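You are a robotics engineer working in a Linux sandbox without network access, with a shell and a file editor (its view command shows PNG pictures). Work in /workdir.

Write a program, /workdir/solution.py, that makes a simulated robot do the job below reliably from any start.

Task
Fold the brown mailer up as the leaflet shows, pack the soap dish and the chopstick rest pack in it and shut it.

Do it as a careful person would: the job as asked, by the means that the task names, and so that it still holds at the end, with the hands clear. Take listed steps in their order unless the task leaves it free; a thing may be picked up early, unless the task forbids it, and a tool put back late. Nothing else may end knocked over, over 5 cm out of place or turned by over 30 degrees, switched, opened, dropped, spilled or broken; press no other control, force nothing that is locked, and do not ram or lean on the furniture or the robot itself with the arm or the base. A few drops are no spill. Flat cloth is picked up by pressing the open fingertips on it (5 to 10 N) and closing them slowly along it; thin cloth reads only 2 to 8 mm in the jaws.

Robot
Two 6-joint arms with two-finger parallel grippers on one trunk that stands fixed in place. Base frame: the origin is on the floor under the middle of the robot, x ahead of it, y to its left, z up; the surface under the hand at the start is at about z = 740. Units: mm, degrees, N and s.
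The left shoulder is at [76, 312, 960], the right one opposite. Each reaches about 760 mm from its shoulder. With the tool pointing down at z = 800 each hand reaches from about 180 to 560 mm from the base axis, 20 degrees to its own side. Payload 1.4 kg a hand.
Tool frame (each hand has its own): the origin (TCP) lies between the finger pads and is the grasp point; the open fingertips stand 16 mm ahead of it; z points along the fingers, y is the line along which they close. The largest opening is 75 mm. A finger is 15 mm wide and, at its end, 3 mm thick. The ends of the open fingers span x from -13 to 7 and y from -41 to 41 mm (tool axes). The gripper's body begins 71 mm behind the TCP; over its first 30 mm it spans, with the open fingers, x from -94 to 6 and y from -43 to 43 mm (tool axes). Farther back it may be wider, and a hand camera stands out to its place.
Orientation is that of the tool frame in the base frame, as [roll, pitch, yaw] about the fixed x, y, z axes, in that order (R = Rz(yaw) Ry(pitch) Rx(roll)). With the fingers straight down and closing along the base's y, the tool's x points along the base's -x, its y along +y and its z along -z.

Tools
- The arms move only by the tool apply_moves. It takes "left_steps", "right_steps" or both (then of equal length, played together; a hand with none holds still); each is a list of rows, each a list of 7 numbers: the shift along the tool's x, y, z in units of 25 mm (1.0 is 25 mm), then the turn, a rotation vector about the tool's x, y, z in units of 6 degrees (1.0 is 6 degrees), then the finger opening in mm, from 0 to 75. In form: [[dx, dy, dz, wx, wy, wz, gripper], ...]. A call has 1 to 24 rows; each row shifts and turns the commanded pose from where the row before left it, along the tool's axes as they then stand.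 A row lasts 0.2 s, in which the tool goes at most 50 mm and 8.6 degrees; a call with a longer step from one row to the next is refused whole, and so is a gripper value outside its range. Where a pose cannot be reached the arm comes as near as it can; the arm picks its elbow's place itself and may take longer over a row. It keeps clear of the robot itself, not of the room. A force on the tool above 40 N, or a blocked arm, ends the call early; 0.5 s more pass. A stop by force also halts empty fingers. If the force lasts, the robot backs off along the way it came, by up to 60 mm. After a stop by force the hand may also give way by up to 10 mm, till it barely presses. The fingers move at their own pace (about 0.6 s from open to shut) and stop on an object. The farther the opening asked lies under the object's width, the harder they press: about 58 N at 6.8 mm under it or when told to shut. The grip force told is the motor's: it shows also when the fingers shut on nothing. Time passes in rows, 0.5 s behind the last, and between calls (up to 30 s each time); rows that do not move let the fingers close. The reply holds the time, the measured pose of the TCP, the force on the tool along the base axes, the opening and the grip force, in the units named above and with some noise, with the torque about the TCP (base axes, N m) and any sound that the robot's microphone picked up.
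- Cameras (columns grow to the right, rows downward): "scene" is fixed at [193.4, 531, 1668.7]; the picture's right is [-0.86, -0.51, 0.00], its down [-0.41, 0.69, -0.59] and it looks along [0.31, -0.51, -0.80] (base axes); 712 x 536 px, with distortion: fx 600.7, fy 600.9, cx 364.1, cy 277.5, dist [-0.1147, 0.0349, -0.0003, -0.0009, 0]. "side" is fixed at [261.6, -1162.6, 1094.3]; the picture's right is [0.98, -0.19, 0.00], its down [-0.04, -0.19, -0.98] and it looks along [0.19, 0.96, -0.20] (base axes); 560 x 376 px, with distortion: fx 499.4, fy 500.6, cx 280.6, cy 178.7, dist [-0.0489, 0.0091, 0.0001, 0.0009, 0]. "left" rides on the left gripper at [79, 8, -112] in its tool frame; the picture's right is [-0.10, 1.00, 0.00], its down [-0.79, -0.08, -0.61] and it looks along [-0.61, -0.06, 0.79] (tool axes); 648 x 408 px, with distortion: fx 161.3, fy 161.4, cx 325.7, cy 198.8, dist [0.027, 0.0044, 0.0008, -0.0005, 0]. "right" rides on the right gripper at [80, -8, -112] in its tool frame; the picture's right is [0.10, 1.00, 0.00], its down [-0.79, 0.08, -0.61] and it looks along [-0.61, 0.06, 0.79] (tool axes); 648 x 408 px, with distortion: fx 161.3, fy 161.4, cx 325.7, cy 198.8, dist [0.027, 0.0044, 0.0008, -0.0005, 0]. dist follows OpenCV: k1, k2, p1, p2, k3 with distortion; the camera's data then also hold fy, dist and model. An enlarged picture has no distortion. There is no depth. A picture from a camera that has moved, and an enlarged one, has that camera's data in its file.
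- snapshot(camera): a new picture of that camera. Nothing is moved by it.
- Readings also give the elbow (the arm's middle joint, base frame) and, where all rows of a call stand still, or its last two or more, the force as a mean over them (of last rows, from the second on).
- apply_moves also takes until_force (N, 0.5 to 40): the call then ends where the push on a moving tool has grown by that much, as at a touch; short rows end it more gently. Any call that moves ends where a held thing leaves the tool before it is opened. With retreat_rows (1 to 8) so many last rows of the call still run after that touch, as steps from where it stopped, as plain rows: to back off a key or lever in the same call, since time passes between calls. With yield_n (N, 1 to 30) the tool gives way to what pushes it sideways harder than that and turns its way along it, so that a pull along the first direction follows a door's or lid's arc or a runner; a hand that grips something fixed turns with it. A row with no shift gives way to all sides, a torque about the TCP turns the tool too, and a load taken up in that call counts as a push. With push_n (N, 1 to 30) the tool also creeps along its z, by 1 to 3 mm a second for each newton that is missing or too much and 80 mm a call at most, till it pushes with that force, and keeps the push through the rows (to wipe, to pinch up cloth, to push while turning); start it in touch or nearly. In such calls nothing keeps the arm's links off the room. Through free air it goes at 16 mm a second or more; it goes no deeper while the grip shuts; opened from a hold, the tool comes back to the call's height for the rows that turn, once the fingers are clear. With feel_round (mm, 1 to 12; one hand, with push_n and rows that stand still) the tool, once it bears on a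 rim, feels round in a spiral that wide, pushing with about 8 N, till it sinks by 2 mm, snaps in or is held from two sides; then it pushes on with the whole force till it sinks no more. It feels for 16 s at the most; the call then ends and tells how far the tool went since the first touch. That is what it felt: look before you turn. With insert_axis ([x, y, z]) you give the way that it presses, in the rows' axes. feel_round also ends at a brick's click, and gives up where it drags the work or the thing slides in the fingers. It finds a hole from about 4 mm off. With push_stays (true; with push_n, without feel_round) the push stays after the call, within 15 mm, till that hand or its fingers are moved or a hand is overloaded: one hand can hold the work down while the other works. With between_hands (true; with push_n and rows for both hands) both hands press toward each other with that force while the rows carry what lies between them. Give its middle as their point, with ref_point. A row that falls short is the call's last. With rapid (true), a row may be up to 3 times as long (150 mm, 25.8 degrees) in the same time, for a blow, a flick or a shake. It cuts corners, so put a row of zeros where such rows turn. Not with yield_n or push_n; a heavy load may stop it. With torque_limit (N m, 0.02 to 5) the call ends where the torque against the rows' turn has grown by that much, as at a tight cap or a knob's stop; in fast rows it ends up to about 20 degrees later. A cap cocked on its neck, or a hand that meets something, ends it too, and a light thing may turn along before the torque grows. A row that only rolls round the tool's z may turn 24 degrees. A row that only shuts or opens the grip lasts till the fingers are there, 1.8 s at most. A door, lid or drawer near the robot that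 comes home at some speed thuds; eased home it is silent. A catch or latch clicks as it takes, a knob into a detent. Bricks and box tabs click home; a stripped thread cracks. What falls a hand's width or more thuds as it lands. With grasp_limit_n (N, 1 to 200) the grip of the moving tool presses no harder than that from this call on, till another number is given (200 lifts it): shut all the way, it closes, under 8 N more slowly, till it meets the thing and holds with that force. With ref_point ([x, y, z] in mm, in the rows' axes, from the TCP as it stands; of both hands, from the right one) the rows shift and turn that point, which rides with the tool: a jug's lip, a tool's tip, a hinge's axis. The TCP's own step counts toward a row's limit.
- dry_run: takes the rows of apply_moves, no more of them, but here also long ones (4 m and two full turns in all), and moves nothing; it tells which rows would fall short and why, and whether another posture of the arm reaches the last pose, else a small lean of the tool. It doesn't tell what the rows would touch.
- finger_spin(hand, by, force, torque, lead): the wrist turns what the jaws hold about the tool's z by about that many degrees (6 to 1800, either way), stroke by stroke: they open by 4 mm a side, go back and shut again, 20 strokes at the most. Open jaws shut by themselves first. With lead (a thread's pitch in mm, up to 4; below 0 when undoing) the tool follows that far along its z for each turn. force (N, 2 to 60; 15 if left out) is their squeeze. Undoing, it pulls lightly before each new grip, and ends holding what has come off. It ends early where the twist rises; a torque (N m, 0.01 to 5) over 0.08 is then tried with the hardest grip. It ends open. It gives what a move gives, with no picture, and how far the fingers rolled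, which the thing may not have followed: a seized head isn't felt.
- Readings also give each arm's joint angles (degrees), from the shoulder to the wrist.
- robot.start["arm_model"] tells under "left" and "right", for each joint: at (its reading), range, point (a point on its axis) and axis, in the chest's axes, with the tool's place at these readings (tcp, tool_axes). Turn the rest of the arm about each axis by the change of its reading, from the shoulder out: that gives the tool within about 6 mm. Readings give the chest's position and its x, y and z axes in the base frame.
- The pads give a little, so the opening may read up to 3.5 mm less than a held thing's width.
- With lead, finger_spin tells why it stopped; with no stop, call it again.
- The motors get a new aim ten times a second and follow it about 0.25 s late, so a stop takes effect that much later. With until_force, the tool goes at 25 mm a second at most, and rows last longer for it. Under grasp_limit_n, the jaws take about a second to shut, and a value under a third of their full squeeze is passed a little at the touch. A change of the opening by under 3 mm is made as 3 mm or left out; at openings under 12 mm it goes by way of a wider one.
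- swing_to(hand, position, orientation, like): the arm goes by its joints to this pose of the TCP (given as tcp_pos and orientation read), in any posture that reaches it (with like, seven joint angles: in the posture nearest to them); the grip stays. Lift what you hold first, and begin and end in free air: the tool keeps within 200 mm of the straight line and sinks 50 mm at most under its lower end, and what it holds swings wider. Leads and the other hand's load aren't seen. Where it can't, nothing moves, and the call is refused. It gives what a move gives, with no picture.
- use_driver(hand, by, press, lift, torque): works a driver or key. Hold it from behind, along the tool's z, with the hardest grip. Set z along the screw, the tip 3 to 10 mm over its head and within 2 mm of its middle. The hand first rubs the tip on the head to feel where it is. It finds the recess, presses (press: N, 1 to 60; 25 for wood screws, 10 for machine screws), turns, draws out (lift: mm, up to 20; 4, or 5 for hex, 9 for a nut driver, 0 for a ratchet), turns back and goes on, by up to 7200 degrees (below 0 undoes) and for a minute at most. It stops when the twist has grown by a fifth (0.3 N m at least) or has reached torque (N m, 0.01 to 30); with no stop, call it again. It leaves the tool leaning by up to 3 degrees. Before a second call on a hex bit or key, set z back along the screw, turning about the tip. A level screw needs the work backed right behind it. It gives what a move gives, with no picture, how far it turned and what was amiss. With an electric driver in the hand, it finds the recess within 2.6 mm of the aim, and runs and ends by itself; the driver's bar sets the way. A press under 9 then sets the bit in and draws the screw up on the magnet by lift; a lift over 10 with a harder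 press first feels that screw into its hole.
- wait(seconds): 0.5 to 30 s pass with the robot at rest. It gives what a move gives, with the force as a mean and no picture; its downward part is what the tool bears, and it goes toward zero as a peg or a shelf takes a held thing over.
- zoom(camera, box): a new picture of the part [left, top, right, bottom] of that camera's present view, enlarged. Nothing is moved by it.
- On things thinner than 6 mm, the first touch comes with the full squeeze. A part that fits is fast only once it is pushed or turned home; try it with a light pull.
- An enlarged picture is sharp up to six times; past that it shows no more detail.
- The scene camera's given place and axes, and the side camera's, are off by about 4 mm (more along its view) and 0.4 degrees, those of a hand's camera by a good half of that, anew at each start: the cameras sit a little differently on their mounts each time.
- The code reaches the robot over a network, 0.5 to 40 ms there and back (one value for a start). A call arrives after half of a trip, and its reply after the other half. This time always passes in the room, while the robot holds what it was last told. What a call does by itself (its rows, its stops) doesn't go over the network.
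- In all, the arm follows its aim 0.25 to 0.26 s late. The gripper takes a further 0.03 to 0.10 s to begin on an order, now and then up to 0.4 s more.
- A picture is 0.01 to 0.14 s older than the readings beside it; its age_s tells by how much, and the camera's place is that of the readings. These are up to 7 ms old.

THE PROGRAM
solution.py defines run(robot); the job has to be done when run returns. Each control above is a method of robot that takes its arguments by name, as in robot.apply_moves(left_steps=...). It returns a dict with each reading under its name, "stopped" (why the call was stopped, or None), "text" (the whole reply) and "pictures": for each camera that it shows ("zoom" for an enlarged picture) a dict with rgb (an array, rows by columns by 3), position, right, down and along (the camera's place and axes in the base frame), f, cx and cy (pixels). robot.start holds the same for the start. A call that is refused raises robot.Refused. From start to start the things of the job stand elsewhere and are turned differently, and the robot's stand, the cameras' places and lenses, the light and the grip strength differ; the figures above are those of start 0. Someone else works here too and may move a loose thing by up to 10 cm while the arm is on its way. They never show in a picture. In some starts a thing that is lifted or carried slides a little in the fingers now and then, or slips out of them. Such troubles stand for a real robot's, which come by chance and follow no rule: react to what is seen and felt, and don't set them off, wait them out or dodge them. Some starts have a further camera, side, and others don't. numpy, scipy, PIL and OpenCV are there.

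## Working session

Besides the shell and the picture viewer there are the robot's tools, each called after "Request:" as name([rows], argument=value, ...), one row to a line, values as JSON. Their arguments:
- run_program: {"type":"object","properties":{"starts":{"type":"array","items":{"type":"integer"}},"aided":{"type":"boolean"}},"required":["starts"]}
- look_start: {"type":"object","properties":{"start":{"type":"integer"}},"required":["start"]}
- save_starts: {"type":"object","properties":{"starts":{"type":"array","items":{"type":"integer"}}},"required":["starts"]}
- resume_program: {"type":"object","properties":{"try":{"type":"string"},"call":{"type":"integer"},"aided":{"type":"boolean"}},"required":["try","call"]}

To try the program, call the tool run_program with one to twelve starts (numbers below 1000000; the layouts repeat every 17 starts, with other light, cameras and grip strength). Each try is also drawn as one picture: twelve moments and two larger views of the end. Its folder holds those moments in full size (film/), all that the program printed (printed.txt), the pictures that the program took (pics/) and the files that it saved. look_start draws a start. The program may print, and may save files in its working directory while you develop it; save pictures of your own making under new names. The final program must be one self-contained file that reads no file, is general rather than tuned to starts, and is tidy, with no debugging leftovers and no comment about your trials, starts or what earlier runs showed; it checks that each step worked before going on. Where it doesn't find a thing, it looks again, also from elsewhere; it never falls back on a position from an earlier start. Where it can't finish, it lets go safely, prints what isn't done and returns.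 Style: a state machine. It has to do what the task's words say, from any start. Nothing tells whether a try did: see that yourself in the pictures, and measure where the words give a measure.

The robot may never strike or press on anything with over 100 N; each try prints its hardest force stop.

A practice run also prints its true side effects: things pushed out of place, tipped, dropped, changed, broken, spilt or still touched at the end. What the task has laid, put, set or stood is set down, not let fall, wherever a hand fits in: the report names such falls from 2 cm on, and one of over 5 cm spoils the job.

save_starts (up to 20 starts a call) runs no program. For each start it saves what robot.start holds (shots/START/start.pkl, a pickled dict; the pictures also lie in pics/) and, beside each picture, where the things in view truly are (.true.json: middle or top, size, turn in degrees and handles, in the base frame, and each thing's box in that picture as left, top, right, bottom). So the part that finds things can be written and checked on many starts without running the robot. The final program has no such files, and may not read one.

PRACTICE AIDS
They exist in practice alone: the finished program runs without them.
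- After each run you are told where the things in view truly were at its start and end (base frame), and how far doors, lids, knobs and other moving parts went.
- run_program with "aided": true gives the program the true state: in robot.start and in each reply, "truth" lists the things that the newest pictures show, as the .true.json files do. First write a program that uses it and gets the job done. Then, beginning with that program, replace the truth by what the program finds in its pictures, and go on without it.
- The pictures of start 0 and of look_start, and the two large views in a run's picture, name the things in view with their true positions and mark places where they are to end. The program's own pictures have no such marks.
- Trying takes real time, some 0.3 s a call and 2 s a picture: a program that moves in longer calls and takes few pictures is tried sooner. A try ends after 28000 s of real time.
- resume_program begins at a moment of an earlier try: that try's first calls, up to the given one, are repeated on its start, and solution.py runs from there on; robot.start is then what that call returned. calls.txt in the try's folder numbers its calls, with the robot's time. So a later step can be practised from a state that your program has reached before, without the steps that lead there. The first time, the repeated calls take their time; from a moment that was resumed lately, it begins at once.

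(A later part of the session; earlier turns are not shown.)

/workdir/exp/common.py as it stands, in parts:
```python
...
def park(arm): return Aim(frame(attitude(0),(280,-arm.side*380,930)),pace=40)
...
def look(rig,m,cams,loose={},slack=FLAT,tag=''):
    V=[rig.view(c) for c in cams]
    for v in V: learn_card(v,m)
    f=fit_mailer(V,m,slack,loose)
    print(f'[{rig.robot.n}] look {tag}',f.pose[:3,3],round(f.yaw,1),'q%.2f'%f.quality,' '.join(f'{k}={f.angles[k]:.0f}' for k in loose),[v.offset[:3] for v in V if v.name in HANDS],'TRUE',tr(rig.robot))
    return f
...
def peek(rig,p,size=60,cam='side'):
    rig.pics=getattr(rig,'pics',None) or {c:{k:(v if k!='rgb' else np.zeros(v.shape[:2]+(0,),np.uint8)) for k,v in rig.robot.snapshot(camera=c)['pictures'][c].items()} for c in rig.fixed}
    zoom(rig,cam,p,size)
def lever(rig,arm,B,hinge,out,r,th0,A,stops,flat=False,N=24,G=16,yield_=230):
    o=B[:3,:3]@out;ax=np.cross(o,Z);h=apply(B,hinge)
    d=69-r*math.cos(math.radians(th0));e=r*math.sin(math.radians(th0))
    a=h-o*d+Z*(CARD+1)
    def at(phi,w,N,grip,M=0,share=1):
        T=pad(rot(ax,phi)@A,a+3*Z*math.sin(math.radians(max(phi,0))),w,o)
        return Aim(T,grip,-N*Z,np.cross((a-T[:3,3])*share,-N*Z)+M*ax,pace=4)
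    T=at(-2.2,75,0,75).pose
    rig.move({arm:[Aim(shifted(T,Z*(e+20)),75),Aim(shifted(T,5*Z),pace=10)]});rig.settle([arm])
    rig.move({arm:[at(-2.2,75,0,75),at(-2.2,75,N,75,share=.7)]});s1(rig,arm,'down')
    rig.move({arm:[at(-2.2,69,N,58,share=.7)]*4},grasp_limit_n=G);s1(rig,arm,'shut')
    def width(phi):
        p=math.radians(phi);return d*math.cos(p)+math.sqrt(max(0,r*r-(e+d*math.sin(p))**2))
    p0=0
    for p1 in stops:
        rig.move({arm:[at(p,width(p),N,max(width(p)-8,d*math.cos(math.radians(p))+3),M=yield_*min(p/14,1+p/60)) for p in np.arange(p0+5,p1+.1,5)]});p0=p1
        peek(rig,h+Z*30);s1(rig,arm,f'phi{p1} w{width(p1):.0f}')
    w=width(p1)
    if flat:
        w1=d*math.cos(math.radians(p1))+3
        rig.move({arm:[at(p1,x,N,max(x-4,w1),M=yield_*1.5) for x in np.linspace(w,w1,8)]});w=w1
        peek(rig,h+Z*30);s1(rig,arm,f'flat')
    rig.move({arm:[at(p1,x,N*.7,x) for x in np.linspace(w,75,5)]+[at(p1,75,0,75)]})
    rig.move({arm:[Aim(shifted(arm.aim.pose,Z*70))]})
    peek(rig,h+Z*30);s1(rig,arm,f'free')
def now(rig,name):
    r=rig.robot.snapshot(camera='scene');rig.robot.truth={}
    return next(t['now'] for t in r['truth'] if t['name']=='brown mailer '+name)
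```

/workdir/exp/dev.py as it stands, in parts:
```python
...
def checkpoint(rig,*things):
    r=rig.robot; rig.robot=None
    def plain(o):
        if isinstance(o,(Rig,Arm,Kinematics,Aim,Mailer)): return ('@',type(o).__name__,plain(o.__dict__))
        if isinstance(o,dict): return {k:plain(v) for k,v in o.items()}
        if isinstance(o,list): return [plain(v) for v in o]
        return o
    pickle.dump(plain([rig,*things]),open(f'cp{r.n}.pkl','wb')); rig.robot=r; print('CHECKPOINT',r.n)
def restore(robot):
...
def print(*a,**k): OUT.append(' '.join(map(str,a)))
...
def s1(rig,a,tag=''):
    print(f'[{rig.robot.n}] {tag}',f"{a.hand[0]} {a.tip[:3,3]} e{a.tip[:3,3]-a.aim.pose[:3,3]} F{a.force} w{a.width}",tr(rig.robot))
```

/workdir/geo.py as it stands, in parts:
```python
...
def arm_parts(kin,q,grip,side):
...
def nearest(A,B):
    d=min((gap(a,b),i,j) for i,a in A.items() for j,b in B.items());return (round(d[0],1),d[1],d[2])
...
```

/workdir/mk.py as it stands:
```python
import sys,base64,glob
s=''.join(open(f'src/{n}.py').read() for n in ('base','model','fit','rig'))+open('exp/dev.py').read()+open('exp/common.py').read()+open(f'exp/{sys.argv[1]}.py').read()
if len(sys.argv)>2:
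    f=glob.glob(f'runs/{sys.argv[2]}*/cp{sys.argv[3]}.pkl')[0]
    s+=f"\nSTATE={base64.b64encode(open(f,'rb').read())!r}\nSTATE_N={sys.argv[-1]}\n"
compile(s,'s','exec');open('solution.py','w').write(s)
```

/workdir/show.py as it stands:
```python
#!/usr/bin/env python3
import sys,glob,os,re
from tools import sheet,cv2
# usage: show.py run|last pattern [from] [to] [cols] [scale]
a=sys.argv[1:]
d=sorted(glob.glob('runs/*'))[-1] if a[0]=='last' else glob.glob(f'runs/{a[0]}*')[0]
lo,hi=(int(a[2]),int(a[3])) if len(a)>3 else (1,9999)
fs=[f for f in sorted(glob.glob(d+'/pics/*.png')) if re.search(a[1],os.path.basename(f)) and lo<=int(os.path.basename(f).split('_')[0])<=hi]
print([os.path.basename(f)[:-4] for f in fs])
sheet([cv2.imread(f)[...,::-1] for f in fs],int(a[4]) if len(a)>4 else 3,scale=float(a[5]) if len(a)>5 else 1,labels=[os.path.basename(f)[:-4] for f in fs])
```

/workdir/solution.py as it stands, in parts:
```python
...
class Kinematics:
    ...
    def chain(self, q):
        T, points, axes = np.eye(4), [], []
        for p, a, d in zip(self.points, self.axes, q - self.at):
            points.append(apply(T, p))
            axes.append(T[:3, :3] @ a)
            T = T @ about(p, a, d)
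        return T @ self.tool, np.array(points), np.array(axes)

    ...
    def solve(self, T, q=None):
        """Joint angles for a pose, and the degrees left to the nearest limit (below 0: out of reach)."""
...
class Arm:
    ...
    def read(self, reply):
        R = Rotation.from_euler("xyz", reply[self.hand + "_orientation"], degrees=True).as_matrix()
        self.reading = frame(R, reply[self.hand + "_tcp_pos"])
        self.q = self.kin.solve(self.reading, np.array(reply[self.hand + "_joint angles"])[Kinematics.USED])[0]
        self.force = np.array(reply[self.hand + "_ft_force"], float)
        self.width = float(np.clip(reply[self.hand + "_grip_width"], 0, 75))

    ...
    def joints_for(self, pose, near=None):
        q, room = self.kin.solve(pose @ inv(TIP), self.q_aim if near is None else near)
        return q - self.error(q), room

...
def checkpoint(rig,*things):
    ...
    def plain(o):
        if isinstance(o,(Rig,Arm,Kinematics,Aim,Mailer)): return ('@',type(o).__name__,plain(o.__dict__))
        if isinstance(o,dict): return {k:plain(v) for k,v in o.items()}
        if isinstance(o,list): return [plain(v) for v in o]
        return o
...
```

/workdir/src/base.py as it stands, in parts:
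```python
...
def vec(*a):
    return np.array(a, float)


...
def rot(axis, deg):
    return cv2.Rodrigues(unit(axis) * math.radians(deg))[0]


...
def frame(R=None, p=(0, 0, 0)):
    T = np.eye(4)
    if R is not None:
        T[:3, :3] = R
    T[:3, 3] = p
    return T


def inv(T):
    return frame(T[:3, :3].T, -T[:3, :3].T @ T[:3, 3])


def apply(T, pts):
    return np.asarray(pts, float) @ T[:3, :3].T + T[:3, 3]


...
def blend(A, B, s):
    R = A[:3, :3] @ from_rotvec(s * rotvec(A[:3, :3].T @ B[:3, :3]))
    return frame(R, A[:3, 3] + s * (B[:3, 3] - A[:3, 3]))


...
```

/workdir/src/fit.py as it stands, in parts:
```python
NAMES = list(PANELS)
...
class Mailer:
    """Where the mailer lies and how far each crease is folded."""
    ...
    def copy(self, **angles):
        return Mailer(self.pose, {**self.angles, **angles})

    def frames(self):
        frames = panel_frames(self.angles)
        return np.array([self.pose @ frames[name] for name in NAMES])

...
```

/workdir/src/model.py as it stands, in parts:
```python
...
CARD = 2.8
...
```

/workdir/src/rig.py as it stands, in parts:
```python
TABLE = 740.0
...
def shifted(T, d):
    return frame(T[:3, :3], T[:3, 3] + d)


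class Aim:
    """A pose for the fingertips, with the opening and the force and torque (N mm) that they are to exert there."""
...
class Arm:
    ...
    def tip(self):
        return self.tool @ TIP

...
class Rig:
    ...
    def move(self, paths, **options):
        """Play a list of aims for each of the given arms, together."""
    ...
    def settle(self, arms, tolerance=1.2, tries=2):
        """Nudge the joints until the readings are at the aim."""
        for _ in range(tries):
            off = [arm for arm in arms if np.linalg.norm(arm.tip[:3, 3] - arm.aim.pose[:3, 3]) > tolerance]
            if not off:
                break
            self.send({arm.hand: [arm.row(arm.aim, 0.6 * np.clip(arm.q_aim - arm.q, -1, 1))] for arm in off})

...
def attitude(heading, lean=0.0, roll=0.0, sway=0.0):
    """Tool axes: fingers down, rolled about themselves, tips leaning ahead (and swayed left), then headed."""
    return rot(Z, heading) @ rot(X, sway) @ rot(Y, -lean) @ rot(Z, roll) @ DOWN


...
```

Request:
resume_program(try="024_start12", call=47, aided=true)

```text
start 12: the program ran to its end; ended at 134 s after 74 calls; force stops 1, the hardest at 40 N; side effects: post box is still touched; picture: runs/025_start12/film.png
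truly, at the start (base frame, mm): brown mailer middle [384.0, -7.0, 741.0], turned -128.0 degrees; soap dish middle [530.0, 313.0, 749.0], turned 112.0 degrees; brown mailer inside top [387.0, -9.0, 743.0], turned -128.0 degrees; chopstick rest pack middle [433.0, -319.0, 748.0], turned 134.0 degrees; brown mailer right back ear middle [379.0, -155.0, 741.0], turned to 0.0 degrees (shut 90.0, open 0.0); brown mailer right outer wall middle [306.0, -109.0, 741.0], turned to -0.0 degrees (shut 90.0, open 0.0); brown mailer right wall top middle [285.0, -135.0, 741.0], turned to 0.0 degrees (shut 90.0, open 0.0); brown mailer right inner wall middle [265.0, -161.0, 741.0], turned to 0.0 degrees (shut 90.0, open 0.0); brown mailer right lid wing middle [456.0, -200.0, 741.0], turned to 0.0 degrees (shut 90.0, open 0.0); brown mailer back wall middle [453.0, -60.0, 741.0], turned to -0.0 degrees (shut 90.0, open 0.0); brown mailer right front ear middle [242.0, -50.0, 741.0], turned to -0.0 degrees (shut 90.0, open 0.0); brown mailer lid middle [521.0, -113.0, 741.0], turned to -0.0 degrees (shut 90.0, open 0.0); brown mailer front wall middle [315.0, 46.0, 741.0], turned to 0.0 degrees (shut 90.0, open 0.0); brown mailer tuck flap middle [587.0, -163.0, 741.0], turned to -0.0 degrees (shut 90.0, open 0.0); brown mailer left back ear middle [526.0, 36.0, 741.0], turned to 0.0 degrees (shut 90.0, open 0.0); brown mailer left lid wing middle [589.0, -27.0, 741.0], turned to 0.0 degrees (shut 90.0, open 0.0)
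truly, at the end (base frame, mm): brown mailer middle [412.0, -27.0, 742.0], turned -128.0 degrees; soap dish middle [530.0, 313.0, 749.0], turned 112.0 degrees; brown mailer inside top [416.0, -29.0, 743.0], turned -128.0 degrees; chopstick rest pack middle [433.0, -319.0, 748.0], turned 134.0 degrees; brown mailer front wall middle [357.0, 16.0, 769.0], turned to 65.5 degrees (shut 90.0, open 0.0); brown mailer right front ear middle [284.0, -79.0, 768.0], turned to 0.0 degrees (shut 90.0, open 0.0); brown mailer right outer wall middle [334.0, -128.0, 742.0], turned to 0.1 degrees (shut 90.0, open 0.0); brown mailer right wall top middle [314.0, -155.0, 742.0], turned to -0.0 degrees (shut 90.0, open 0.0); brown mailer left front ear middle [431.0, 111.0, 768.0], turned to 0.0 degrees (shut 90.0, open 0.0); brown mailer back wall middle [482.0, -80.0, 742.0], turned to 0.0 degrees (shut 90.0, open 0.0); brown mailer right back ear middle [407.0, -174.0, 742.0], turned to 0.0 degrees (shut 90.0, open 0.0); brown mailer right inner wall middle [294.0, -181.0, 742.0], turned to -0.0 degrees (shut 90.0, open 0.0); brown mailer left outer wall middle [491.0, 75.0, 742.0], turned to 0.1 degrees (shut 90.0, open 0.0); brown mailer left wall top middle [511.0, 102.0, 742.0], turned to -0.0 degrees (shut 90.0, open 0.0); brown mailer left back ear middle [554.0, 16.0, 742.0], turned to 0.1 degrees (shut 90.0, open 0.0); brown mailer lid middle [550.0, -132.0, 742.0], turned to -0.0 degrees (shut 90.0, open 0.0)
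truly, parts that move: brown mailer right back ear turns from 90 (shut) to 0 (open) degrees: 0 at the start, 0 to 0.1 on the way, 0 at the end; brown mailer right outer wall turns from 90 (shut) to 0 (open) degrees: -0 at the start, -0 to 0.1 on the way, 0.1 at the end; brown mailer right wall top turns from 90 (shut) to 0 (open) degrees: 0 at the start, 0 to 0 on the way, -0 at the end; brown mailer right inner wall turns from 90 (shut) to 0 (open) degrees: 0 at the start, 0 to 0 on the way, -0 at the end; brown mailer right lid wing turns from 90 (shut) to 0 (open) degrees: 0 at the start, 0 to 0 on the way, 0 at the end; brown mailer back wall turns from 90 (shut) to 0 (open) degrees: -0 at the start, -0 to -0 on the way, 0 at the end; brown mailer right front ear turns from 90 (shut) to 0 (open) degrees: -0 at the start, -0 to -0 on the way, 0 at the end; brown mailer lid turns from 90 (shut) to 0 (open) degrees: -0 at the start, -0 to -0 on the way, -0 at the end
real 91 EXC Trouble('the right hand cannot reach [334. -10. 845.]') [('run', 781), ('main', 886), ('lever', 873), ('move', 614), ('row', 558)]
```

```bash
cd /workdir && ./p | sed 's/box.*t0//' | grep -v 'down\|shut\|CHECK' && ./show.py last zoom 0 999 5 0.4
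```

```text
runs/025_start12
[51] look [382.4 -4.7 740. ] -127.5 q0.98 front=15 [] TRUE  front=15.8 outerL=0.2
[58] phi20 w67 r [298.9 15.1 754.9] e[-0.5 0.3 -1.5] F[-2.6 -2.5 17.1] w61.1  front=35.5
[60] phi40 w64 r [303.7 11.6 763.7] e[-1.3 1. -2.6] F[-3.2 -0.7 13.3] w56.1  front=52.4 outerL=0.2
[63] free r [303.2 14.4 836.6] e[1.6 1.2 -3.2] F[4.2 2.4 -0.5] w74.9  front=21.7 outerL=0.2
[66] look [388.9 -9. 740. ] -127.4 q0.95 front=21 [] TRUE  front=21.7 outerL=0.2
[73] phi5 w68 r [303.9 10.6 746.8] e[-1.6 -0.2 -0.3] F[-1.6 -0.1 15.2] w66.3  front=29.6 outerL=0.2
[75] flat r [305.5 9.3 748.6] e[-20.6 14.3 3.8] F[-4.8 4.2 19.5] w61.4  front=35.0
[78] free r [302.7 15.2 814.6] e[-0.2 2.4 -2.7] F[-0.7 -0.6 -1.6] w74.9  front=22.5
[81] look [392.3 -10.9 740. ] -127.5 q0.96 front=21 [] TRUE  front=22.5
[88] phi20 w66 r [309.3 6.8 755.5] e[-2.2 -0.2 -0.7] F[0.1 1.5 10.1] w60.7  front=48.8
[90] flat r [311.3 5.2 755.2] e[-18.9 12.7 7.7] F[-4.2 3.2 16.9] w52.8  front=48.3
[93] free r [309.6 10.7 825.3] e[1.4 1.2 -2.4] F[0.5 0.4 -0.8] w74.9  front=23.3
[96] look [399.6 -16.1 740. ] -127.5 q0.96 front=22 [] TRUE  front=23.3
[103] phi35 w62 r [321.9 -1.7 761.6] e[-1.6 0.1 -1.8] F[-1.4 0.5 12.5] w56.4  front=68.7
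[105] flat r [322.3 -2.6 761.3] e[-16.8 11.1 11.6] F[-3.3 2.3 17.2] w53.5  front=60.4
[108] free r [320.8 2. 834.9] e[1.4 0.6 -2.1] F[-1.4 -1.2 -1.5] w74.9  front=31.5
[111] look [406.1 -20.8 740. ] -127.3 q0.96 front=30 [] TRUE  front=31.5
[118] phi50 w51 r [333.8 -10.8 762.6] e[-6.6 3.8 -3.1] F[-4.8 -0.6 10.2] w42.2  front=95.3
[120] flat r [345.9 -19.5 751.3] e[-3.8 2.3 -0.3] F[-1.8 -1.3 13. ] w14.5  front=130.5
EXC Trouble('the right hand cannot reach [334. -10. 845.]') [('run', 781), ('main', 886), ('lever', 873), ('move', 614), ('row', 558)]
['071_zoom', '073_zoom', '077_zoom', '088_zoom', '090_zoom', '094_zoom', '105_zoom', '108_zoom', '111_zoom', '122_zoom', '125_zoom', '128_zoom', '139_zoom', '142_zoom']
```

View /workdir/pics/m.png

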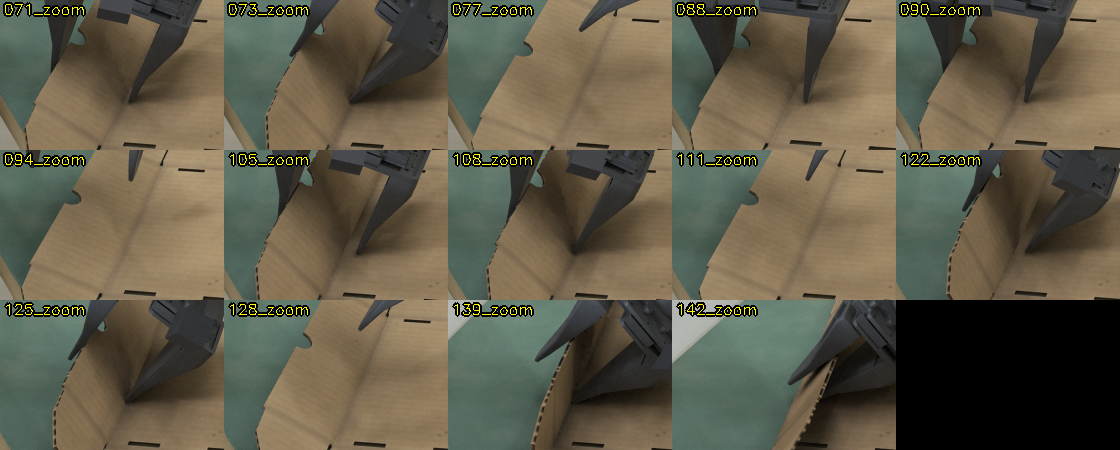

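```bash
cd /workdir && tail -3 runs/025_start12/calls.txt | cut -c1-80 && cat >> exp/common.py <<'EOF'
def sweep(rig,arm,B,hinge,out,A,plan,k=10,every=1):
    """plan: rows of (theta, radius, standoff(outer side), tilt, moment, radial force)"""
    o=B[:3,:3]@out;ax=np.cross(o,Z);h=apply(B,hinge)+Z*(CARD/2+.6)
    def at(th,r,s,tilt,M,Fr):
        R=rot(ax,th);d=R@o;n=R@Z
        return Aim(frame(rot(ax,tilt)@A,h+r*d-s*n),0,n*M/r-d*Fr,pace=8)
    rig.move({arm:[Aim(shifted(at(*plan[0]).pose,Z*30),0),at(*plan[0])]});rig.settle([arm])
    for a,b in zip(plan,plan[1:]):
        n=max(2,int(abs(b[0]-a[0])/6))
        rig.move({arm:[at(*(vec(*a)+(vec(*b)-a)*s/n)) for s in range(1,n+1)]})
        peek(rig,h+Z*30,70);s1(rig,arm,f'th{b[0]}')
EOF
cat > exp/e11.py <<'EOF'
def main(robot):
    rig,m=restore(robot);L,R=rig.arms['left'],rig.arms['right']
    A=attitude(m.yaw+180)
    try: lever(rig,R,m.pose,(35,-57.5,0),-Y,60,31,A,(50,),True,N=16,G=12)
    except Trouble as e: print(e)
    th=now(rig,'front wall');m=look(rig,m.copy(front=th),['scene','side'],{'front':5})
    checkpoint(rig,m)
    sweep(rig,R,m.pose,(30,-57.5,0),-Y,A,[(60,59,12,30,0,0),(68,57,10,30,60,6),(90,55,8,25,280,7),(130,53,4,10,650,3),(160,53,2,0,850,0),(180,53,1,0,1200,0),
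        (130,53,4,10,500,0),(90,55,8,20,0,0),(70,60,12,20,0,0)])
    rig.move({R:[Aim(shifted(R.aim.pose,Z*40))]})
    th=now(rig,'front wall');m=look(rig,m.copy(front=th),['scene','side'],{'front':5})
    checkpoint(rig,m)
    sweep(rig,R,m.pose,(30,-57.5,0),-Y,A,[(th+8,57,-10,-25,0,0),(60,54,-5,-15,-300,5),(30,53,-2,0,-600,2),(0,53,-1,0,-900,0),(40,53,-3,-5,-200,0),(90,57,-10,-25,0,0)])
    rig.move({R:[Aim(shifted(R.aim.pose,Z*40))]})
    print(now(rig,'front wall'))
EOF
sed -i 's/rig.move({arm:\[Aim(shifted(arm.aim.pose,Z\*70))\]})/rig.move({arm:[Aim(frame(A,h+Z*40+o*10)),Aim(frame(A,h+Z*90+o*10))]})/' exp/common.py
python3 mk.py e11 025 111
```

```text
119 130.6 s apply_moves
120 130.6 s zoom
121 134.0 s apply_moves
```

Request:
resume_program(try="025_start12", call=111, aided=true)

```text
start 12: the program ran to its end; ended at 155 s after 33 calls; force stops 1, the hardest at 40 N; side effects: post box front is still touched; picture: runs/026_start12/film.png
truly, at the start (base frame, mm): brown mailer middle [384.0, -7.0, 741.0], turned -128.0 degrees; soap dish middle [530.0, 313.0, 749.0], turned 112.0 degrees; brown mailer inside top [387.0, -9.0, 743.0], turned -128.0 degrees; chopstick rest pack middle [433.0, -319.0, 748.0], turned 134.0 degrees; brown mailer right back ear middle [379.0, -155.0, 741.0], turned to 0.0 degrees (shut 90.0, open 0.0); brown mailer right outer wall middle [306.0, -109.0, 741.0], turned to -0.0 degrees (shut 90.0, open 0.0); brown mailer right wall top middle [285.0, -135.0, 741.0], turned to 0.0 degrees (shut 90.0, open 0.0); brown mailer right inner wall middle [265.0, -161.0, 741.0], turned to 0.0 degrees (shut 90.0, open 0.0); brown mailer right lid wing middle [456.0, -200.0, 741.0], turned to 0.0 degrees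 (shut 90.0, open 0.0); brown mailer back wall middle [453.0, -60.0, 741.0], turned to -0.0 degrees (shut 90.0, open 0.0); brown mailer right front ear middle [242.0, -50.0, 741.0], turned to -0.0 degrees (shut 90.0, open 0.0); brown mailer lid middle [521.0, -113.0, 741.0], turned to -0.0 degrees (shut 90.0, open 0.0); brown mailer front wall middle [315.0, 46.0, 741.0], turned to 0.0 degrees (shut 90.0, open 0.0); brown mailer tuck flap middle [587.0, -163.0, 741.0], turned to -0.0 degrees (shut 90.0, open 0.0); brown mailer left back ear middle [526.0, 36.0, 741.0], turned to 0.0 degrees (shut 90.0, open 0.0); brown mailer left lid wing middle [589.0, -27.0, 741.0], turned to 0.0 degrees (shut 90.0, open 0.0)
truly, at the end (base frame, mm): brown mailer middle [414.0, -27.0, 742.0], turned -128.0 degrees; soap dish middle [530.0, 313.0, 749.0], turned 112.0 degrees; brown mailer inside top [417.0, -30.0, 743.0], turned -128.0 degrees; chopstick rest pack middle [433.0, -319.0, 748.0], turned 134.0 degrees; brown mailer front wall middle [356.0, 18.0, 766.0], turned to 56.4 degrees (shut 90.0, open 0.0); brown mailer right front ear middle [280.0, -76.0, 763.0], turned to -7.6 degrees (shut 90.0, open 0.0); brown mailer right outer wall middle [336.0, -129.0, 742.0], turned to 0.0 degrees (shut 90.0, open 0.0); brown mailer left front ear middle [427.0, 115.0, 763.0], turned to -7.6 degrees (shut 90.0, open 0.0); brown mailer right wall top middle [315.0, -155.0, 742.0], turned to -0.0 degrees (shut 90.0, open 0.0); brown mailer back wall middle [484.0, -81.0, 742.0], turned to -0.2 degrees (shut 90.0, open 0.0); brown mailer left outer wall middle [493.0, 75.0, 742.0], turned to 0.0 degrees (shut 90.0, open 0.0); brown mailer right inner wall middle [295.0, -181.0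, 742.0], turned to 0.0 degrees (shut 90.0, open 0.0); brown mailer right back ear middle [409.0, -175.0, 742.0], turned to 0.0 degrees (shut 90.0, open 0.0); brown mailer left wall top middle [513.0, 101.0, 742.0], turned to 0.0 degrees (shut 90.0, open 0.0); brown mailer left back ear middle [556.0, 16.0, 742.0], turned to 0.1 degrees (shut 90.0, open 0.0); brown mailer left inner wall middle [533.0, 127.0, 742.0], turned to 0.0 degrees (shut 90.0, open 0.0)
truly, parts that move: brown mailer right back ear turns from 90 (shut) to 0 (open) degrees: 0 at the start, 0 to 0.1 on the way, 0 at the end; brown mailer right outer wall turns from 90 (shut) to 0 (open) degrees: -0 at the start, -0 to 0.1 on the way, 0 at the end; brown mailer right wall top turns from 90 (shut) to 0 (open) degrees: 0 at the start, 0 to 0 on the way, -0 at the end; brown mailer right inner wall turns from 90 (shut) to 0 (open) degrees: 0 at the start, 0 to 0 on the way, 0 at the end; brown mailer right lid wing turns from 90 (shut) to 0 (open) degrees: 0 at the start, 0 to 0 on the way, 0 at the end; brown mailer back wall turns from 90 (shut) to 0 (open) degrees: -0 at the start, -0.2 to -0 on the way, -0.2 at the end; brown mailer right front ear turns from 90 (shut) to 0 (open) degrees: -0 at the start, -27.5 to -0 on the way, -7.6 at the end; brown mailer lid turns from 90 (shut) to 0 (open) degrees: -0 at the start, -0 to -0 on the way, -0 at the end
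real 47 EXC Trouble('stopped in row 5 (right hand): the held thing left the tool; the commanded pose is now the measured one') [('run', 781), ('main', 896), ('sweep', 887), ('move', 616), ('send', 606)]
```

```bash
cd /workdir && ./p | grep -v 'down\|shut' && ./show.py last zoom 130 999 6 0.33
```

```text
runs/026_start12
[118] phi50 w52 r [335.9 -12.8 763.1] e[-4.1 1.6 -2.8] F[1.4 2.8 10.1] w43.2 box [408.0, -23.0, 741.0] -127.0 t0 front=100.0
[120] flat r [343.9 -19.2 751.1] e[-5.6 2.5 -0.5] F[1.3 1.9 9.8] w13.5 box [408.0, -23.0, 741.0] -127.0 t0 front=133.9
[123] free r [334.9 -6.2 827.4] e[3.6 1.5 -2.6] F[4.5 3.4 -0.4] w74.9 box [411.0, -25.0, 742.0] -127.0 t0 front=67.9
[126] look [409.1 -22.1 740. ] -126.8 q0.94 front=68 [] TRUE box [411.0, -25.0, 742.0] -127.0 t0 front=67.9
CHECKPOINT 126
[131] th68 r [325.8 4.5 791.3] e[5.3 -2.3 0.2] F[1.3 2.4 5.7] w10.6 box [407.0, -21.0, 742.0] -127.0 t0 front=69.8
[133] th90 r [355.2 -17.2 792.5] e[16.6 -10.4 -4.5] F[2.7 2.4 3.3] w2.3 box [406.0, -21.0, 741.0] -127.0 t0 front=110.6
[135] th130 r [379.7 -38.8 778.5] e[9.8 -8.7 -6.7] F[-1.9 2.2 7.2] w6.6 box [412.0, -28.0, 741.0] -128.0 t0 front=136.7 front_earL=-1.8 front_earR=-1.8
[137] th160 r [384.2 -42.8 772. ] e[-0.1 -1.8 9.9] F[-2.4 0.7 18.6] w7.3 box [413.0, -28.0, 741.0] -128.0 t0 front=144.7 front_earL=-15.3 front_earR=-15.3
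[139] th180 r [381.8 -46. 761.9] e[-5.7 -2.6 18.9] F[0.4 1.2 30.2] w7.6 box [413.0, -28.0, 741.0] -128.0 t0 front=149.4 front_earL=-27.5 front_earR=-27.5
[141] th130 r [389.9 -46.2 778.7] e[20. -16. -6.5] F[-2.1 -0.3 3. ] w5.0 box [419.0, -33.0, 741.0] -128.0 t0 front=141.4 front_earL=-17.1 front_earR=-17.1
[143] th90 r [345. -10.3 801.6] e[6.4 -3.5 4.6] F[4.5 2.3 3.2] w3.0 box [418.0, -32.0, 742.0] -128.0 t0 front=83.1 front_earL=-13.0 front_earR=-13.0
 ! 144 stopped in row 5 (right hand): the held thing left the tool; the commanded pose is now the measured one
EXC Trouble('stopped in row 5 (right hand): the held thing left the tool; the commanded pose is now the measured one') [('run', 781), ('main', 896), ('sweep', 887), ('move', 616), ('send', 606)]
['143_zoom', '146_zoom', '149_zoom', '157_zoom', '159_zoom', '162_zoom', '164_zoom', '166_zoom', '168_zoom', '171_zoom']
```

View /workdir/pics/m.png

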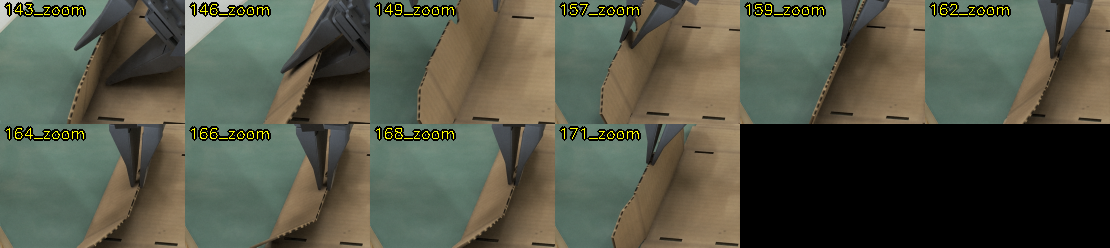

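```bash
cd /workdir && cat >> exp/common.py <<'EOF'
def carry(rig,arm,m,goal,u=35):
    th=m.angles['front'];F=m.frames()[NAMES.index('front')]
    o=-m.pose[:3,1];ax=np.cross(o,Z)
    T=frame(rot(ax,th-90)@attitude(m.yaw+180),apply(F,(u,-117.5+25,CARD/2)))
    rig.move({arm:[Aim(shifted(T,-45*T[:3,2]),30),Aim(T,30,pace=10)]});rig.settle([arm])
    rig.move({arm:[Aim(T,0)]*4},grasp_limit_n=200)
    P=[blend(m.pose,goal,s)@inv(m.pose)@T for s in np.linspace(0,1,9)]
    rig.move({arm:[Aim(p,0,pace=15) for p in P]+[Aim(P[-1],30)]*3+[Aim(shifted(P[-1],-50*P[-1][:3,2]))]})
    return Mailer(goal,m.angles)
EOF
cat > exp/e12.py <<'EOF'
def main(robot):
    rig,m=restore(robot);L,R=rig.arms['left'],rig.arms['right']
    m=carry(rig,R,m,frame(rot(Z,-150),(340,40,TABLE)));rig.move({R:[park(R)]})
    m=look(rig,m,['scene','side'],{'front':5})
    A=attitude(m.yaw+90);th=0
    for stops,flat,N,G in (((20,),False,24,20),((45,),False,16,12),((50,),True,16,12),((50,),True,16,12)):
        if th>50: break
        lever(rig,L,m.pose,(-87,186,0),-X,51.3,th,A,stops,flat,N=N,G=G,yield_=100)
        th=now(rig,'left lid wing');m=look(rig,m.copy(wingL=th),['scene','side'],{'wingL':5})
    rig.move({L:[Aim(L.aim.pose,0)]*3},grasp_limit_n=200)
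    checkpoint(rig,m)
    sweep(rig,L,m.pose,(-87,186,0),-X,A,[(th-8,50,12,30,0,0),(th,47,9,30,30,6),(90,46,8,25,150,7),(135,44,4,10,350,3)])
    robot.wait(seconds=30);peek(rig,L.tip[:3,3]);s1(rig,L,'wait')
    sweep(rig,L,m.pose,(-87,186,0),-X,A,[(135,44,4,10,350,3),(160,44,2,0,500,0),(180,44,1,0,700,0),(181,44,1,0,1100,0),(130,44,4,10,300,0),(90,46,8,20,0,0),(70,52,14,20,0,0)],first=False)
    rig.move({L:[Aim(shifted(L.aim.pose,Z*40))]})
    th=now(rig,'left lid wing');m=look(rig,m.copy(wingL=th),['scene','side'],{'wingL':5})
    checkpoint(rig,m)
    sweep(rig,L,m.pose,(-87,186,0),-X,A,[(th+8,48,-10,-25,0,0),(60,45,-5,-15,-150,5),(30,44,-2,0,-300,2),(40,44,-3,-5,-100,0),(90,48,-10,-25,0,0)])
    rig.move({L:[Aim(shifted(L.aim.pose,Z*40))]})
    print(now(rig,'left lid wing'))
EOF
sed -i 's/def sweep(rig,arm,B,hinge,out,A,plan,k=10,every=1)/def sweep(rig,arm,B,hinge,out,A,plan,first=True)/; s/^    rig.move({arm:\[Aim(shifted(at(\*plan\[0\])/    if first: rig.move({arm:[Aim(shifted(at(*plan[0])/' exp/common.py
python3 mk.py e12 026 126
```

```text
(no output)
```

Request:
resume_program(try="026_start12", call=126, aided=true)

```text
start 12: the program ran to its end; ended at 142 s after 4 calls; force stops 0; side effects: post box front is still touched; picture: runs/027_start12/film.png
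truly, at the start (base frame, mm): brown mailer middle [384.0, -7.0, 741.0], turned -128.0 degrees; soap dish middle [530.0, 313.0, 749.0], turned 112.0 degrees; brown mailer inside top [387.0, -9.0, 743.0], turned -128.0 degrees; chopstick rest pack middle [433.0, -319.0, 748.0], turned 134.0 degrees; brown mailer right back ear middle [379.0, -155.0, 741.0], turned to 0.0 degrees (shut 90.0, open 0.0); brown mailer right outer wall middle [306.0, -109.0, 741.0], turned to -0.0 degrees (shut 90.0, open 0.0); brown mailer right wall top middle [285.0, -135.0, 741.0], turned to 0.0 degrees (shut 90.0, open 0.0); brown mailer right inner wall middle [265.0, -161.0, 741.0], turned to 0.0 degrees (shut 90.0, open 0.0); brown mailer right lid wing middle [456.0, -200.0, 741.0], turned to 0.0 degrees (shut 90.0, open 0.0); brown mailer back wall middle [453.0, -60.0, 741.0], turned to -0.0 degrees (shut 90.0, open 0.0); brown mailer right front ear middle [242.0, -50.0, 741.0], turned to -0.0 degrees (shut 90.0, open 0.0); brown mailer lid middle [521.0, -113.0, 741.0], turned to -0.0 degrees (shut 90.0, open 0.0); brown mailer front wall middle [315.0, 46.0, 741.0], turned to 0.0 degrees (shut 90.0, open 0.0); brown mailer tuck flap middle [587.0, -163.0, 741.0], turned to -0.0 degrees (shut 90.0, open 0.0); brown mailer left back ear middle [526.0, 36.0, 741.0], turned to 0.0 degrees (shut 90.0, open 0.0); brown mailer left lid wing middle [589.0, -27.0, 741.0], turned to 0.0 degrees (shut 90.0, open 0.0)
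truly, at the end (base frame, mm): brown mailer middle [411.0, -24.0, 742.0], turned -127.0 degrees; soap dish middle [530.0, 313.0, 749.0], turned 112.0 degrees; brown mailer inside top [414.0, -27.0, 743.0], turned -127.0 degrees; chopstick rest pack middle [433.0, -319.0, 748.0], turned 134.0 degrees; brown mailer front wall middle [355.0, 17.0, 769.0], turned to 66.6 degrees (shut 90.0, open 0.0); brown mailer right front ear middle [284.0, -80.0, 768.0], turned to -0.0 degrees (shut 90.0, open 0.0); brown mailer right outer wall middle [334.0, -127.0, 742.0], turned to 0.0 degrees (shut 90.0, open 0.0); brown mailer right wall top middle [314.0, -154.0, 742.0], turned to -0.0 degrees (shut 90.0, open 0.0); brown mailer left front ear middle [428.0, 113.0, 768.0], turned to -0.0 degrees (shut 90.0, open 0.0); brown mailer back wall middle [481.0, -77.0, 742.0], turned to -0.0 degrees (shut 90.0, open 0.0); brown mailer right inner wall middle [294.0, -180.0, 742.0], turned to -0.0 degrees (shut 90.0, open 0.0); brown mailer left outer wall middle [488.0, 79.0, 742.0], turned to 0.0 degrees (shut 90.0, open 0.0); brown mailer right back ear middle [408.0, -172.0, 742.0], turned to 0.0 degrees (shut 90.0, open 0.0); brown mailer left wall top middle [508.0, 105.0, 742.0], turned to -0.0 degrees (shut 90.0, open 0.0); brown mailer left back ear middle [552.0, 20.0, 742.0], turned to 0.1 degrees (shut 90.0, open 0.0); brown mailer left inner wall middle [527.0, 132.0, 742.0], turned to -0.0 degrees (shut 90.0, open 0.0)
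truly, parts that move: brown mailer right back ear turns from 90 (shut) to 0 (open) degrees: 0 at the start, 0 to 0 on the way, 0 at the end; brown mailer right outer wall turns from 90 (shut) to 0 (open) degrees: -0 at the start, -0 to 0.1 on the way, 0 at the end; brown mailer right wall top turns from 90 (shut) to 0 (open) degrees: 0 at the start, 0 to 0 on the way, -0 at the end; brown mailer right inner wall turns from 90 (shut) to 0 (open) degrees: 0 at the start, 0 to 0 on the way, -0 at the end; brown mailer right lid wing turns from 90 (shut) to 0 (open) degrees: 0 at the start, 0 to 0 on the way, 0 at the end; brown mailer back wall turns from 90 (shut) to 0 (open) degrees: -0 at the start, -0 to -0 on the way, -0 at the end; brown mailer right front ear turns from 90 (shut) to 0 (open) degrees: -0 at the start, -0 to -0 on the way, -0 at the end; brown mailer lid turns from 90 (shut) to 0 (open) degrees: -0 at the start, -0 to -0 on the way, 0 at the end
real 4 EXC Trouble('the right hand cannot reach [274.  84. 774.]') [('run', 781), ('main', 900), ('carry', 896), ('move', 614), ('row', 558)]
```

```bash
cd /workdir && ./p | grep -v 'down' | sed 's/front=6[0-9.]*//' && ./show.py last zoom 153 999 6 0.33
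```

```text
runs/027_start12
EXC Trouble('the right hand cannot reach [274. 84. 774.]') [('run', 781), ('main', 900), ('carry', 896), ('move', 614), ('row', 558)]
[]Traceback (most recent call last):
  File "/workdir/./show.py", line 10, in <module>
    sheet([cv2.imread(f)[...,::-1] for f in fs],int(a[4]) if len(a)>4 else 3,scale=float(a[5]) if len(a)>5 else 1,labels=[os.path.basename(f)[:-4] for f in fs])
    ~~~~~^^^^^^^^^^^^^^^^^^^^^^^^^^^^^^^^^^^^^^^^^^^^^^^^^^^^^^^^^^^^^^^^^^^^^^^^^^^^^^^^^^^^^^^^^^^^^^^^^^^^^^^^^^^^^^^^^^^^^^^^^^^^^^^^^^^^^^^^^^^^^^^^^^^^^^^
  File "/workdir/tools.py", line 18, in sheet
    h=max(i.shape[0] for i in ims);w=max(i.shape[1] for i in ims);rows=-(-len(ims)//cols)
ValueError: max() iterable argument is empty
```

View /workdir/pics/m.png

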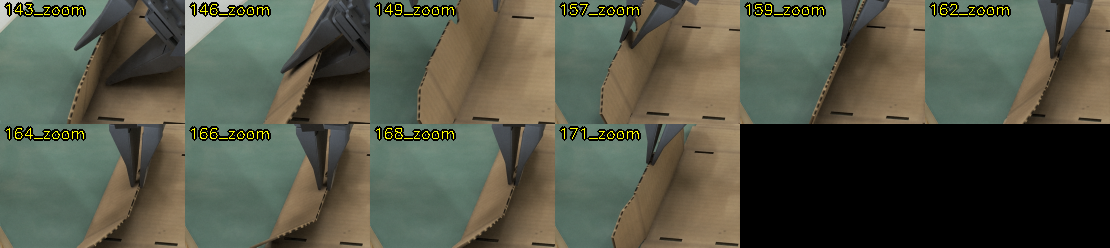

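```bash
cd /workdir && cat > dry.py <<'EOF'
"""kinematic dry run of solution.py: joint room, slab and arm-arm clearance"""
import sys,traceback,geo,builtins,numpy as np,os
G={'__name__':'dry','DRY':True};exec(open('solution.py').read(),G)
Arm,Rig=G['Arm'],G['Rig'];P=builtins.print
def where(): return '<'.join(f'{f.name}:{f.lineno}' for f in traceback.extract_stack()[::-1] if f.filename=='<string>' and f.name not in('move','send','<listcomp>','<dictcomp>','run'))[:70]
row0=Arm.row
def row(s,aim,nudge=None):
    q,room=s.joints_for(aim.pose)
    if room<0: P('UNREACH',s.hand,aim.pose[:3,3],q,room,where())
    r=row0(s,aim,nudge);qc,room=s.kin.solve(s.command,s.q_aim);s.__dict__.setdefault('trace',[]).append((qc,room,aim.grip));s.last=s.trace[-1];return r
Arm.row=row
ROWS=[0]
def send(s,rows,**o):
    n=max(map(len,rows.values()));ROWS[0]+=n+2.5;s.robot.n+=1;w=[(99,),(99,),(99,)]
    for i in sorted({*range(0,n,3),n-1}):
        C={}
        for a in s.arms.values():
            q,room,g=a.trace[i] if a.hand in rows else getattr(a,'last',(a.q,99,a.width))
            C[a]=geo.arm_parts(a.kin,q,g,a.side)
            if a.hand in rows: w[0]=min(w[0],(round(room),a.hand,str(q)));w[1]=min(w[1],geo.nearest(C[a],geo.SLAB)+(a.hand,))
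        w[2]=min(w[2],geo.nearest(*C.values()))
    bad=[f'{k}{x}' for k,x,l in zip(('room','slab','arms'),w,(5,30,35)) if x[0]<l]
    if bad: P(*bad,where())
    for a in s.arms.values():
        a.trace=[];a.q=a.q_aim.copy();a.reading=a.kin.chain(a.q)[0];a.width=a.aim.grip
    return {'text':'','stopped':None}
Rig.send=send
G.update(look=lambda rig,m,*a,**k:m,peek=lambda *a,**k:0,zoom=lambda *a,**k:0,checkpoint=lambda *a:0,now=lambda rig,name,guess=0:guess)
class Fake(geo.FakeRobot):
    Refused=ValueError
    def __getattr__(s,n): return lambda **k:{'text':''}
try: G['main'](G['Counter'](Fake(int(sys.argv[1]) if len(sys.argv)>1 else 12)))
except Exception as e: P('EXC',repr(e),[(f.name,f.lineno) for f in traceback.extract_tb(e.__traceback__)][1:])
P('dry done',round(ROWS[0]*.2),'s')
EOF
python3 -c "
from geo import *
print(R.kin.range.T,L.kin.range.T);print(R.kin.chain(vec(0,0,90,90,90,0))[1:],R.kin.chain(vec(0,0,90,90,90,0))[0])"
sed -i "s/th=now(rig,'left lid wing');m=look(rig,m.copy(wingL=th),\['scene','side'\],{'wingL':5})/th=now(rig,'left lid wing',{0:8,8:28}.get(th,68));m=look(rig,m.copy(wingL=th),['scene','side'],{'wingL':5})/; s/frame(rot(Z,-150),(340,40,TABLE))/frame(rot(Z,-138),(335,10,TABLE))/" exp/e12.py; python3 mk.py e12 026 126; python3 dry.py
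```

```text
[[-148.  -88.    2.  -88.    2. -118.]
 [ 173.  118.  175.   88.  178.  118.]] [[-148.  -88.    2.  -88.    2. -118.]
 [ 173.  118.  175.   88.  178.  118.]]
(array([[  59.9, -300. ,  919.2],
       [  79.9, -300. ,  960.1],
       [  79.9, -300. , 1224.1],
       [ 324.9, -300.1, 1284. ],
       [ 364.5, -300.1, 1210. ],
       [ 324.9, -300.1, 1174.7]]), array([[ 0.,  0.,  1.],
       [ 0.,  1.,  0.],
       [ 0.,  1., -0.],
       [ 0.,  1., -0.],
       [-1.,  0.,  0.],
       [-0., -0., -1.]])) [[  -1.     0.    -0.   280.9]
 [   0.     1.    -0.  -300. ]
 [   0.    -0.    -1.  1043.8]
 [   0.     0.     0.     1. ]]
UNREACH left [481.5  40.3 799.6] [31.  84.5  3.8 91.6 86.9 -3.2] -99.0 lever:858<main:905
EXC Trouble('the left hand cannot reach [481.  40. 800.]') [('main', 905), ('lever', 858), ('move', 614), ('row', 10), ('row', 558)]
dry done 10 s
```

```bash
cd /workdir && sed -i "s/A=attitude(m.yaw+90);th=0/A=attitude(m.yaw+90,15);th=0/" exp/e12.py; python3 mk.py e12 026 126; python3 dry.py
```

```text
UNREACH left [510.1  -8.2 781. ] [33.  81.8 12.5 72.9 84.  -5.8] -99.0 lever:858<main:905
EXC Trouble('the left hand cannot reach [510.  -8. 781.]') [('main', 905), ('lever', 858), ('move', 614), ('row', 10), ('row', 558)]
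dry done 10 s
```

```bash
cd /workdir && sed -i "s/frame(rot(Z,-138),(335,10,TABLE))/frame(rot(Z,-100),(335,40,TABLE))/" exp/e12.py; python3 mk.py e12 026 126; python3 dry.py
```

```text
slab(23.2, 'h8', 'slab', 'right') carry:896<main:900
UNREACH left [534.6 100.9 763.6] [ 33.4  83.1  21.   74.7 126.3  21.2] -99.0 lever:865<main:905
EXC Trouble('the left hand cannot reach [535. 101. 764.]') [('main', 905), ('lever', 865), ('move', 614), ('row', 10), ('row', 558)]
dry done 29 s
```

```bash
cd /workdir && sed -i "s/m=carry(rig,R,m,frame(rot(Z,-100),(335,40,TABLE)));rig.move({R:\[park(R)\]})/rig.move({R:[park(R)]});m=carry(rig,L,m,frame(rot(Z,-105),(345,95,TABLE)));rig.move({L:[Aim(frame(attitude(0),(400,250,880)))]})/; s/m.yaw+90,15/m.yaw+90,20/" exp/e12.py; python3 mk.py e12 026 126; python3 dry.py
```

```text
UNREACH left [267.5  79.5 773.7] [ 46.    8.6 151.    1.2 100.1 122.1] -1.5499510071020381 carry:896<main:900
EXC Trouble('the left hand cannot reach [267.  80. 774.]') [('main', 900), ('carry', 896), ('move', 614), ('row', 10), ('row', 558)]
dry done 8 s
```

```bash
cd /workdir && cat > exp/e12.py <<'EOF'
def main(robot):
    rig,m=restore(robot);L,R=rig.arms['left'],rig.arms['right']
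    m=carry(rig,R,m,frame(rot(Z,-140),(335,-25,TABLE)));rig.move({R:[park(R)]})
    m=look(rig,m,['scene','side'],{'front':5})
    A=attitude(m.yaw+180);th=0;H=(0,229.3,0)
    for stops,flat,N,G in (((20,),False,24,20),((45,),False,16,12),((50,),True,16,12),((50,),True,16,12)):
        if th>50: break
        lever(rig,R,m.pose,H,Y,54.2,th,A,stops,flat,N=N,G=G,yield_=150)
        th=now(rig,'tuck flap',{0:8,8:28}.get(th,68));m=look(rig,m.copy(tuck=th),['scene','side'],{'tuck':5})
    rig.move({R:[Aim(R.aim.pose,0)]*3},grasp_limit_n=200)
    checkpoint(rig,m)
    sweep(rig,R,m.pose,H,Y,A,[(th-8,53,12,30,0,0),(th,50,9,30,30,6),(90,49,8,25,200,7),(135,47,4,10,600,3)])
    robot.wait(seconds=30);peek(rig,R.tip[:3,3]);s1(rig,R,'wait')
    sweep(rig,R,m.pose,H,Y,A,[(135,47,4,10,600,3),(160,47,2,0,800,0),(180,47,1,0,1000,0),(181,47,1,0,1300,0),(130,47,4,10,400,0),(90,49,8,20,0,0),(70,55,14,20,0,0)],first=False)
    rig.move({R:[Aim(shifted(R.aim.pose,Z*40))]})
    th=now(rig,'tuck flap',80);m=look(rig,m.copy(tuck=th),['scene','side'],{'tuck':5})
    checkpoint(rig,m)
    sweep(rig,R,m.pose,H,Y,A,[(th+8,51,-10,-25,0,0),(60,48,-5,-15,-150,5),(30,47,-2,0,-300,2),(40,47,-3,-5,-100,0),(90,51,-10,-25,0,0)])
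    rig.move({R:[Aim(shifted(R.aim.pose,Z*40))]})
    print(now(rig,'tuck flap'))
EOF
sed -i 's/^def now(rig,name):/def now(rig,name,guess=0):/' exp/common.py; python3 mk.py e12 026 126; python3 dry.py
```

```text
UNREACH right [ 477.1 -194.4  823.3] [  8.   73.8  24.6  95.5  67.6 -37.7] -7.0693133306839115 sweep:884<main:915
EXC Trouble('the right hand cannot reach [ 477. -194.  823.]') [('main', 915), ('sweep', 884), ('move', 614), ('row', 10), ('row', 558)]
dry done 70 s
```

```bash
cd /workdir && sed -i 's/A=attitude(m.yaw+180);th=0/A=attitude(m.yaw+180,12);th=0/' exp/e12.py; python3 mk.py e12 026 126; python3 dry.py
```

```text
dry done 80 s
```

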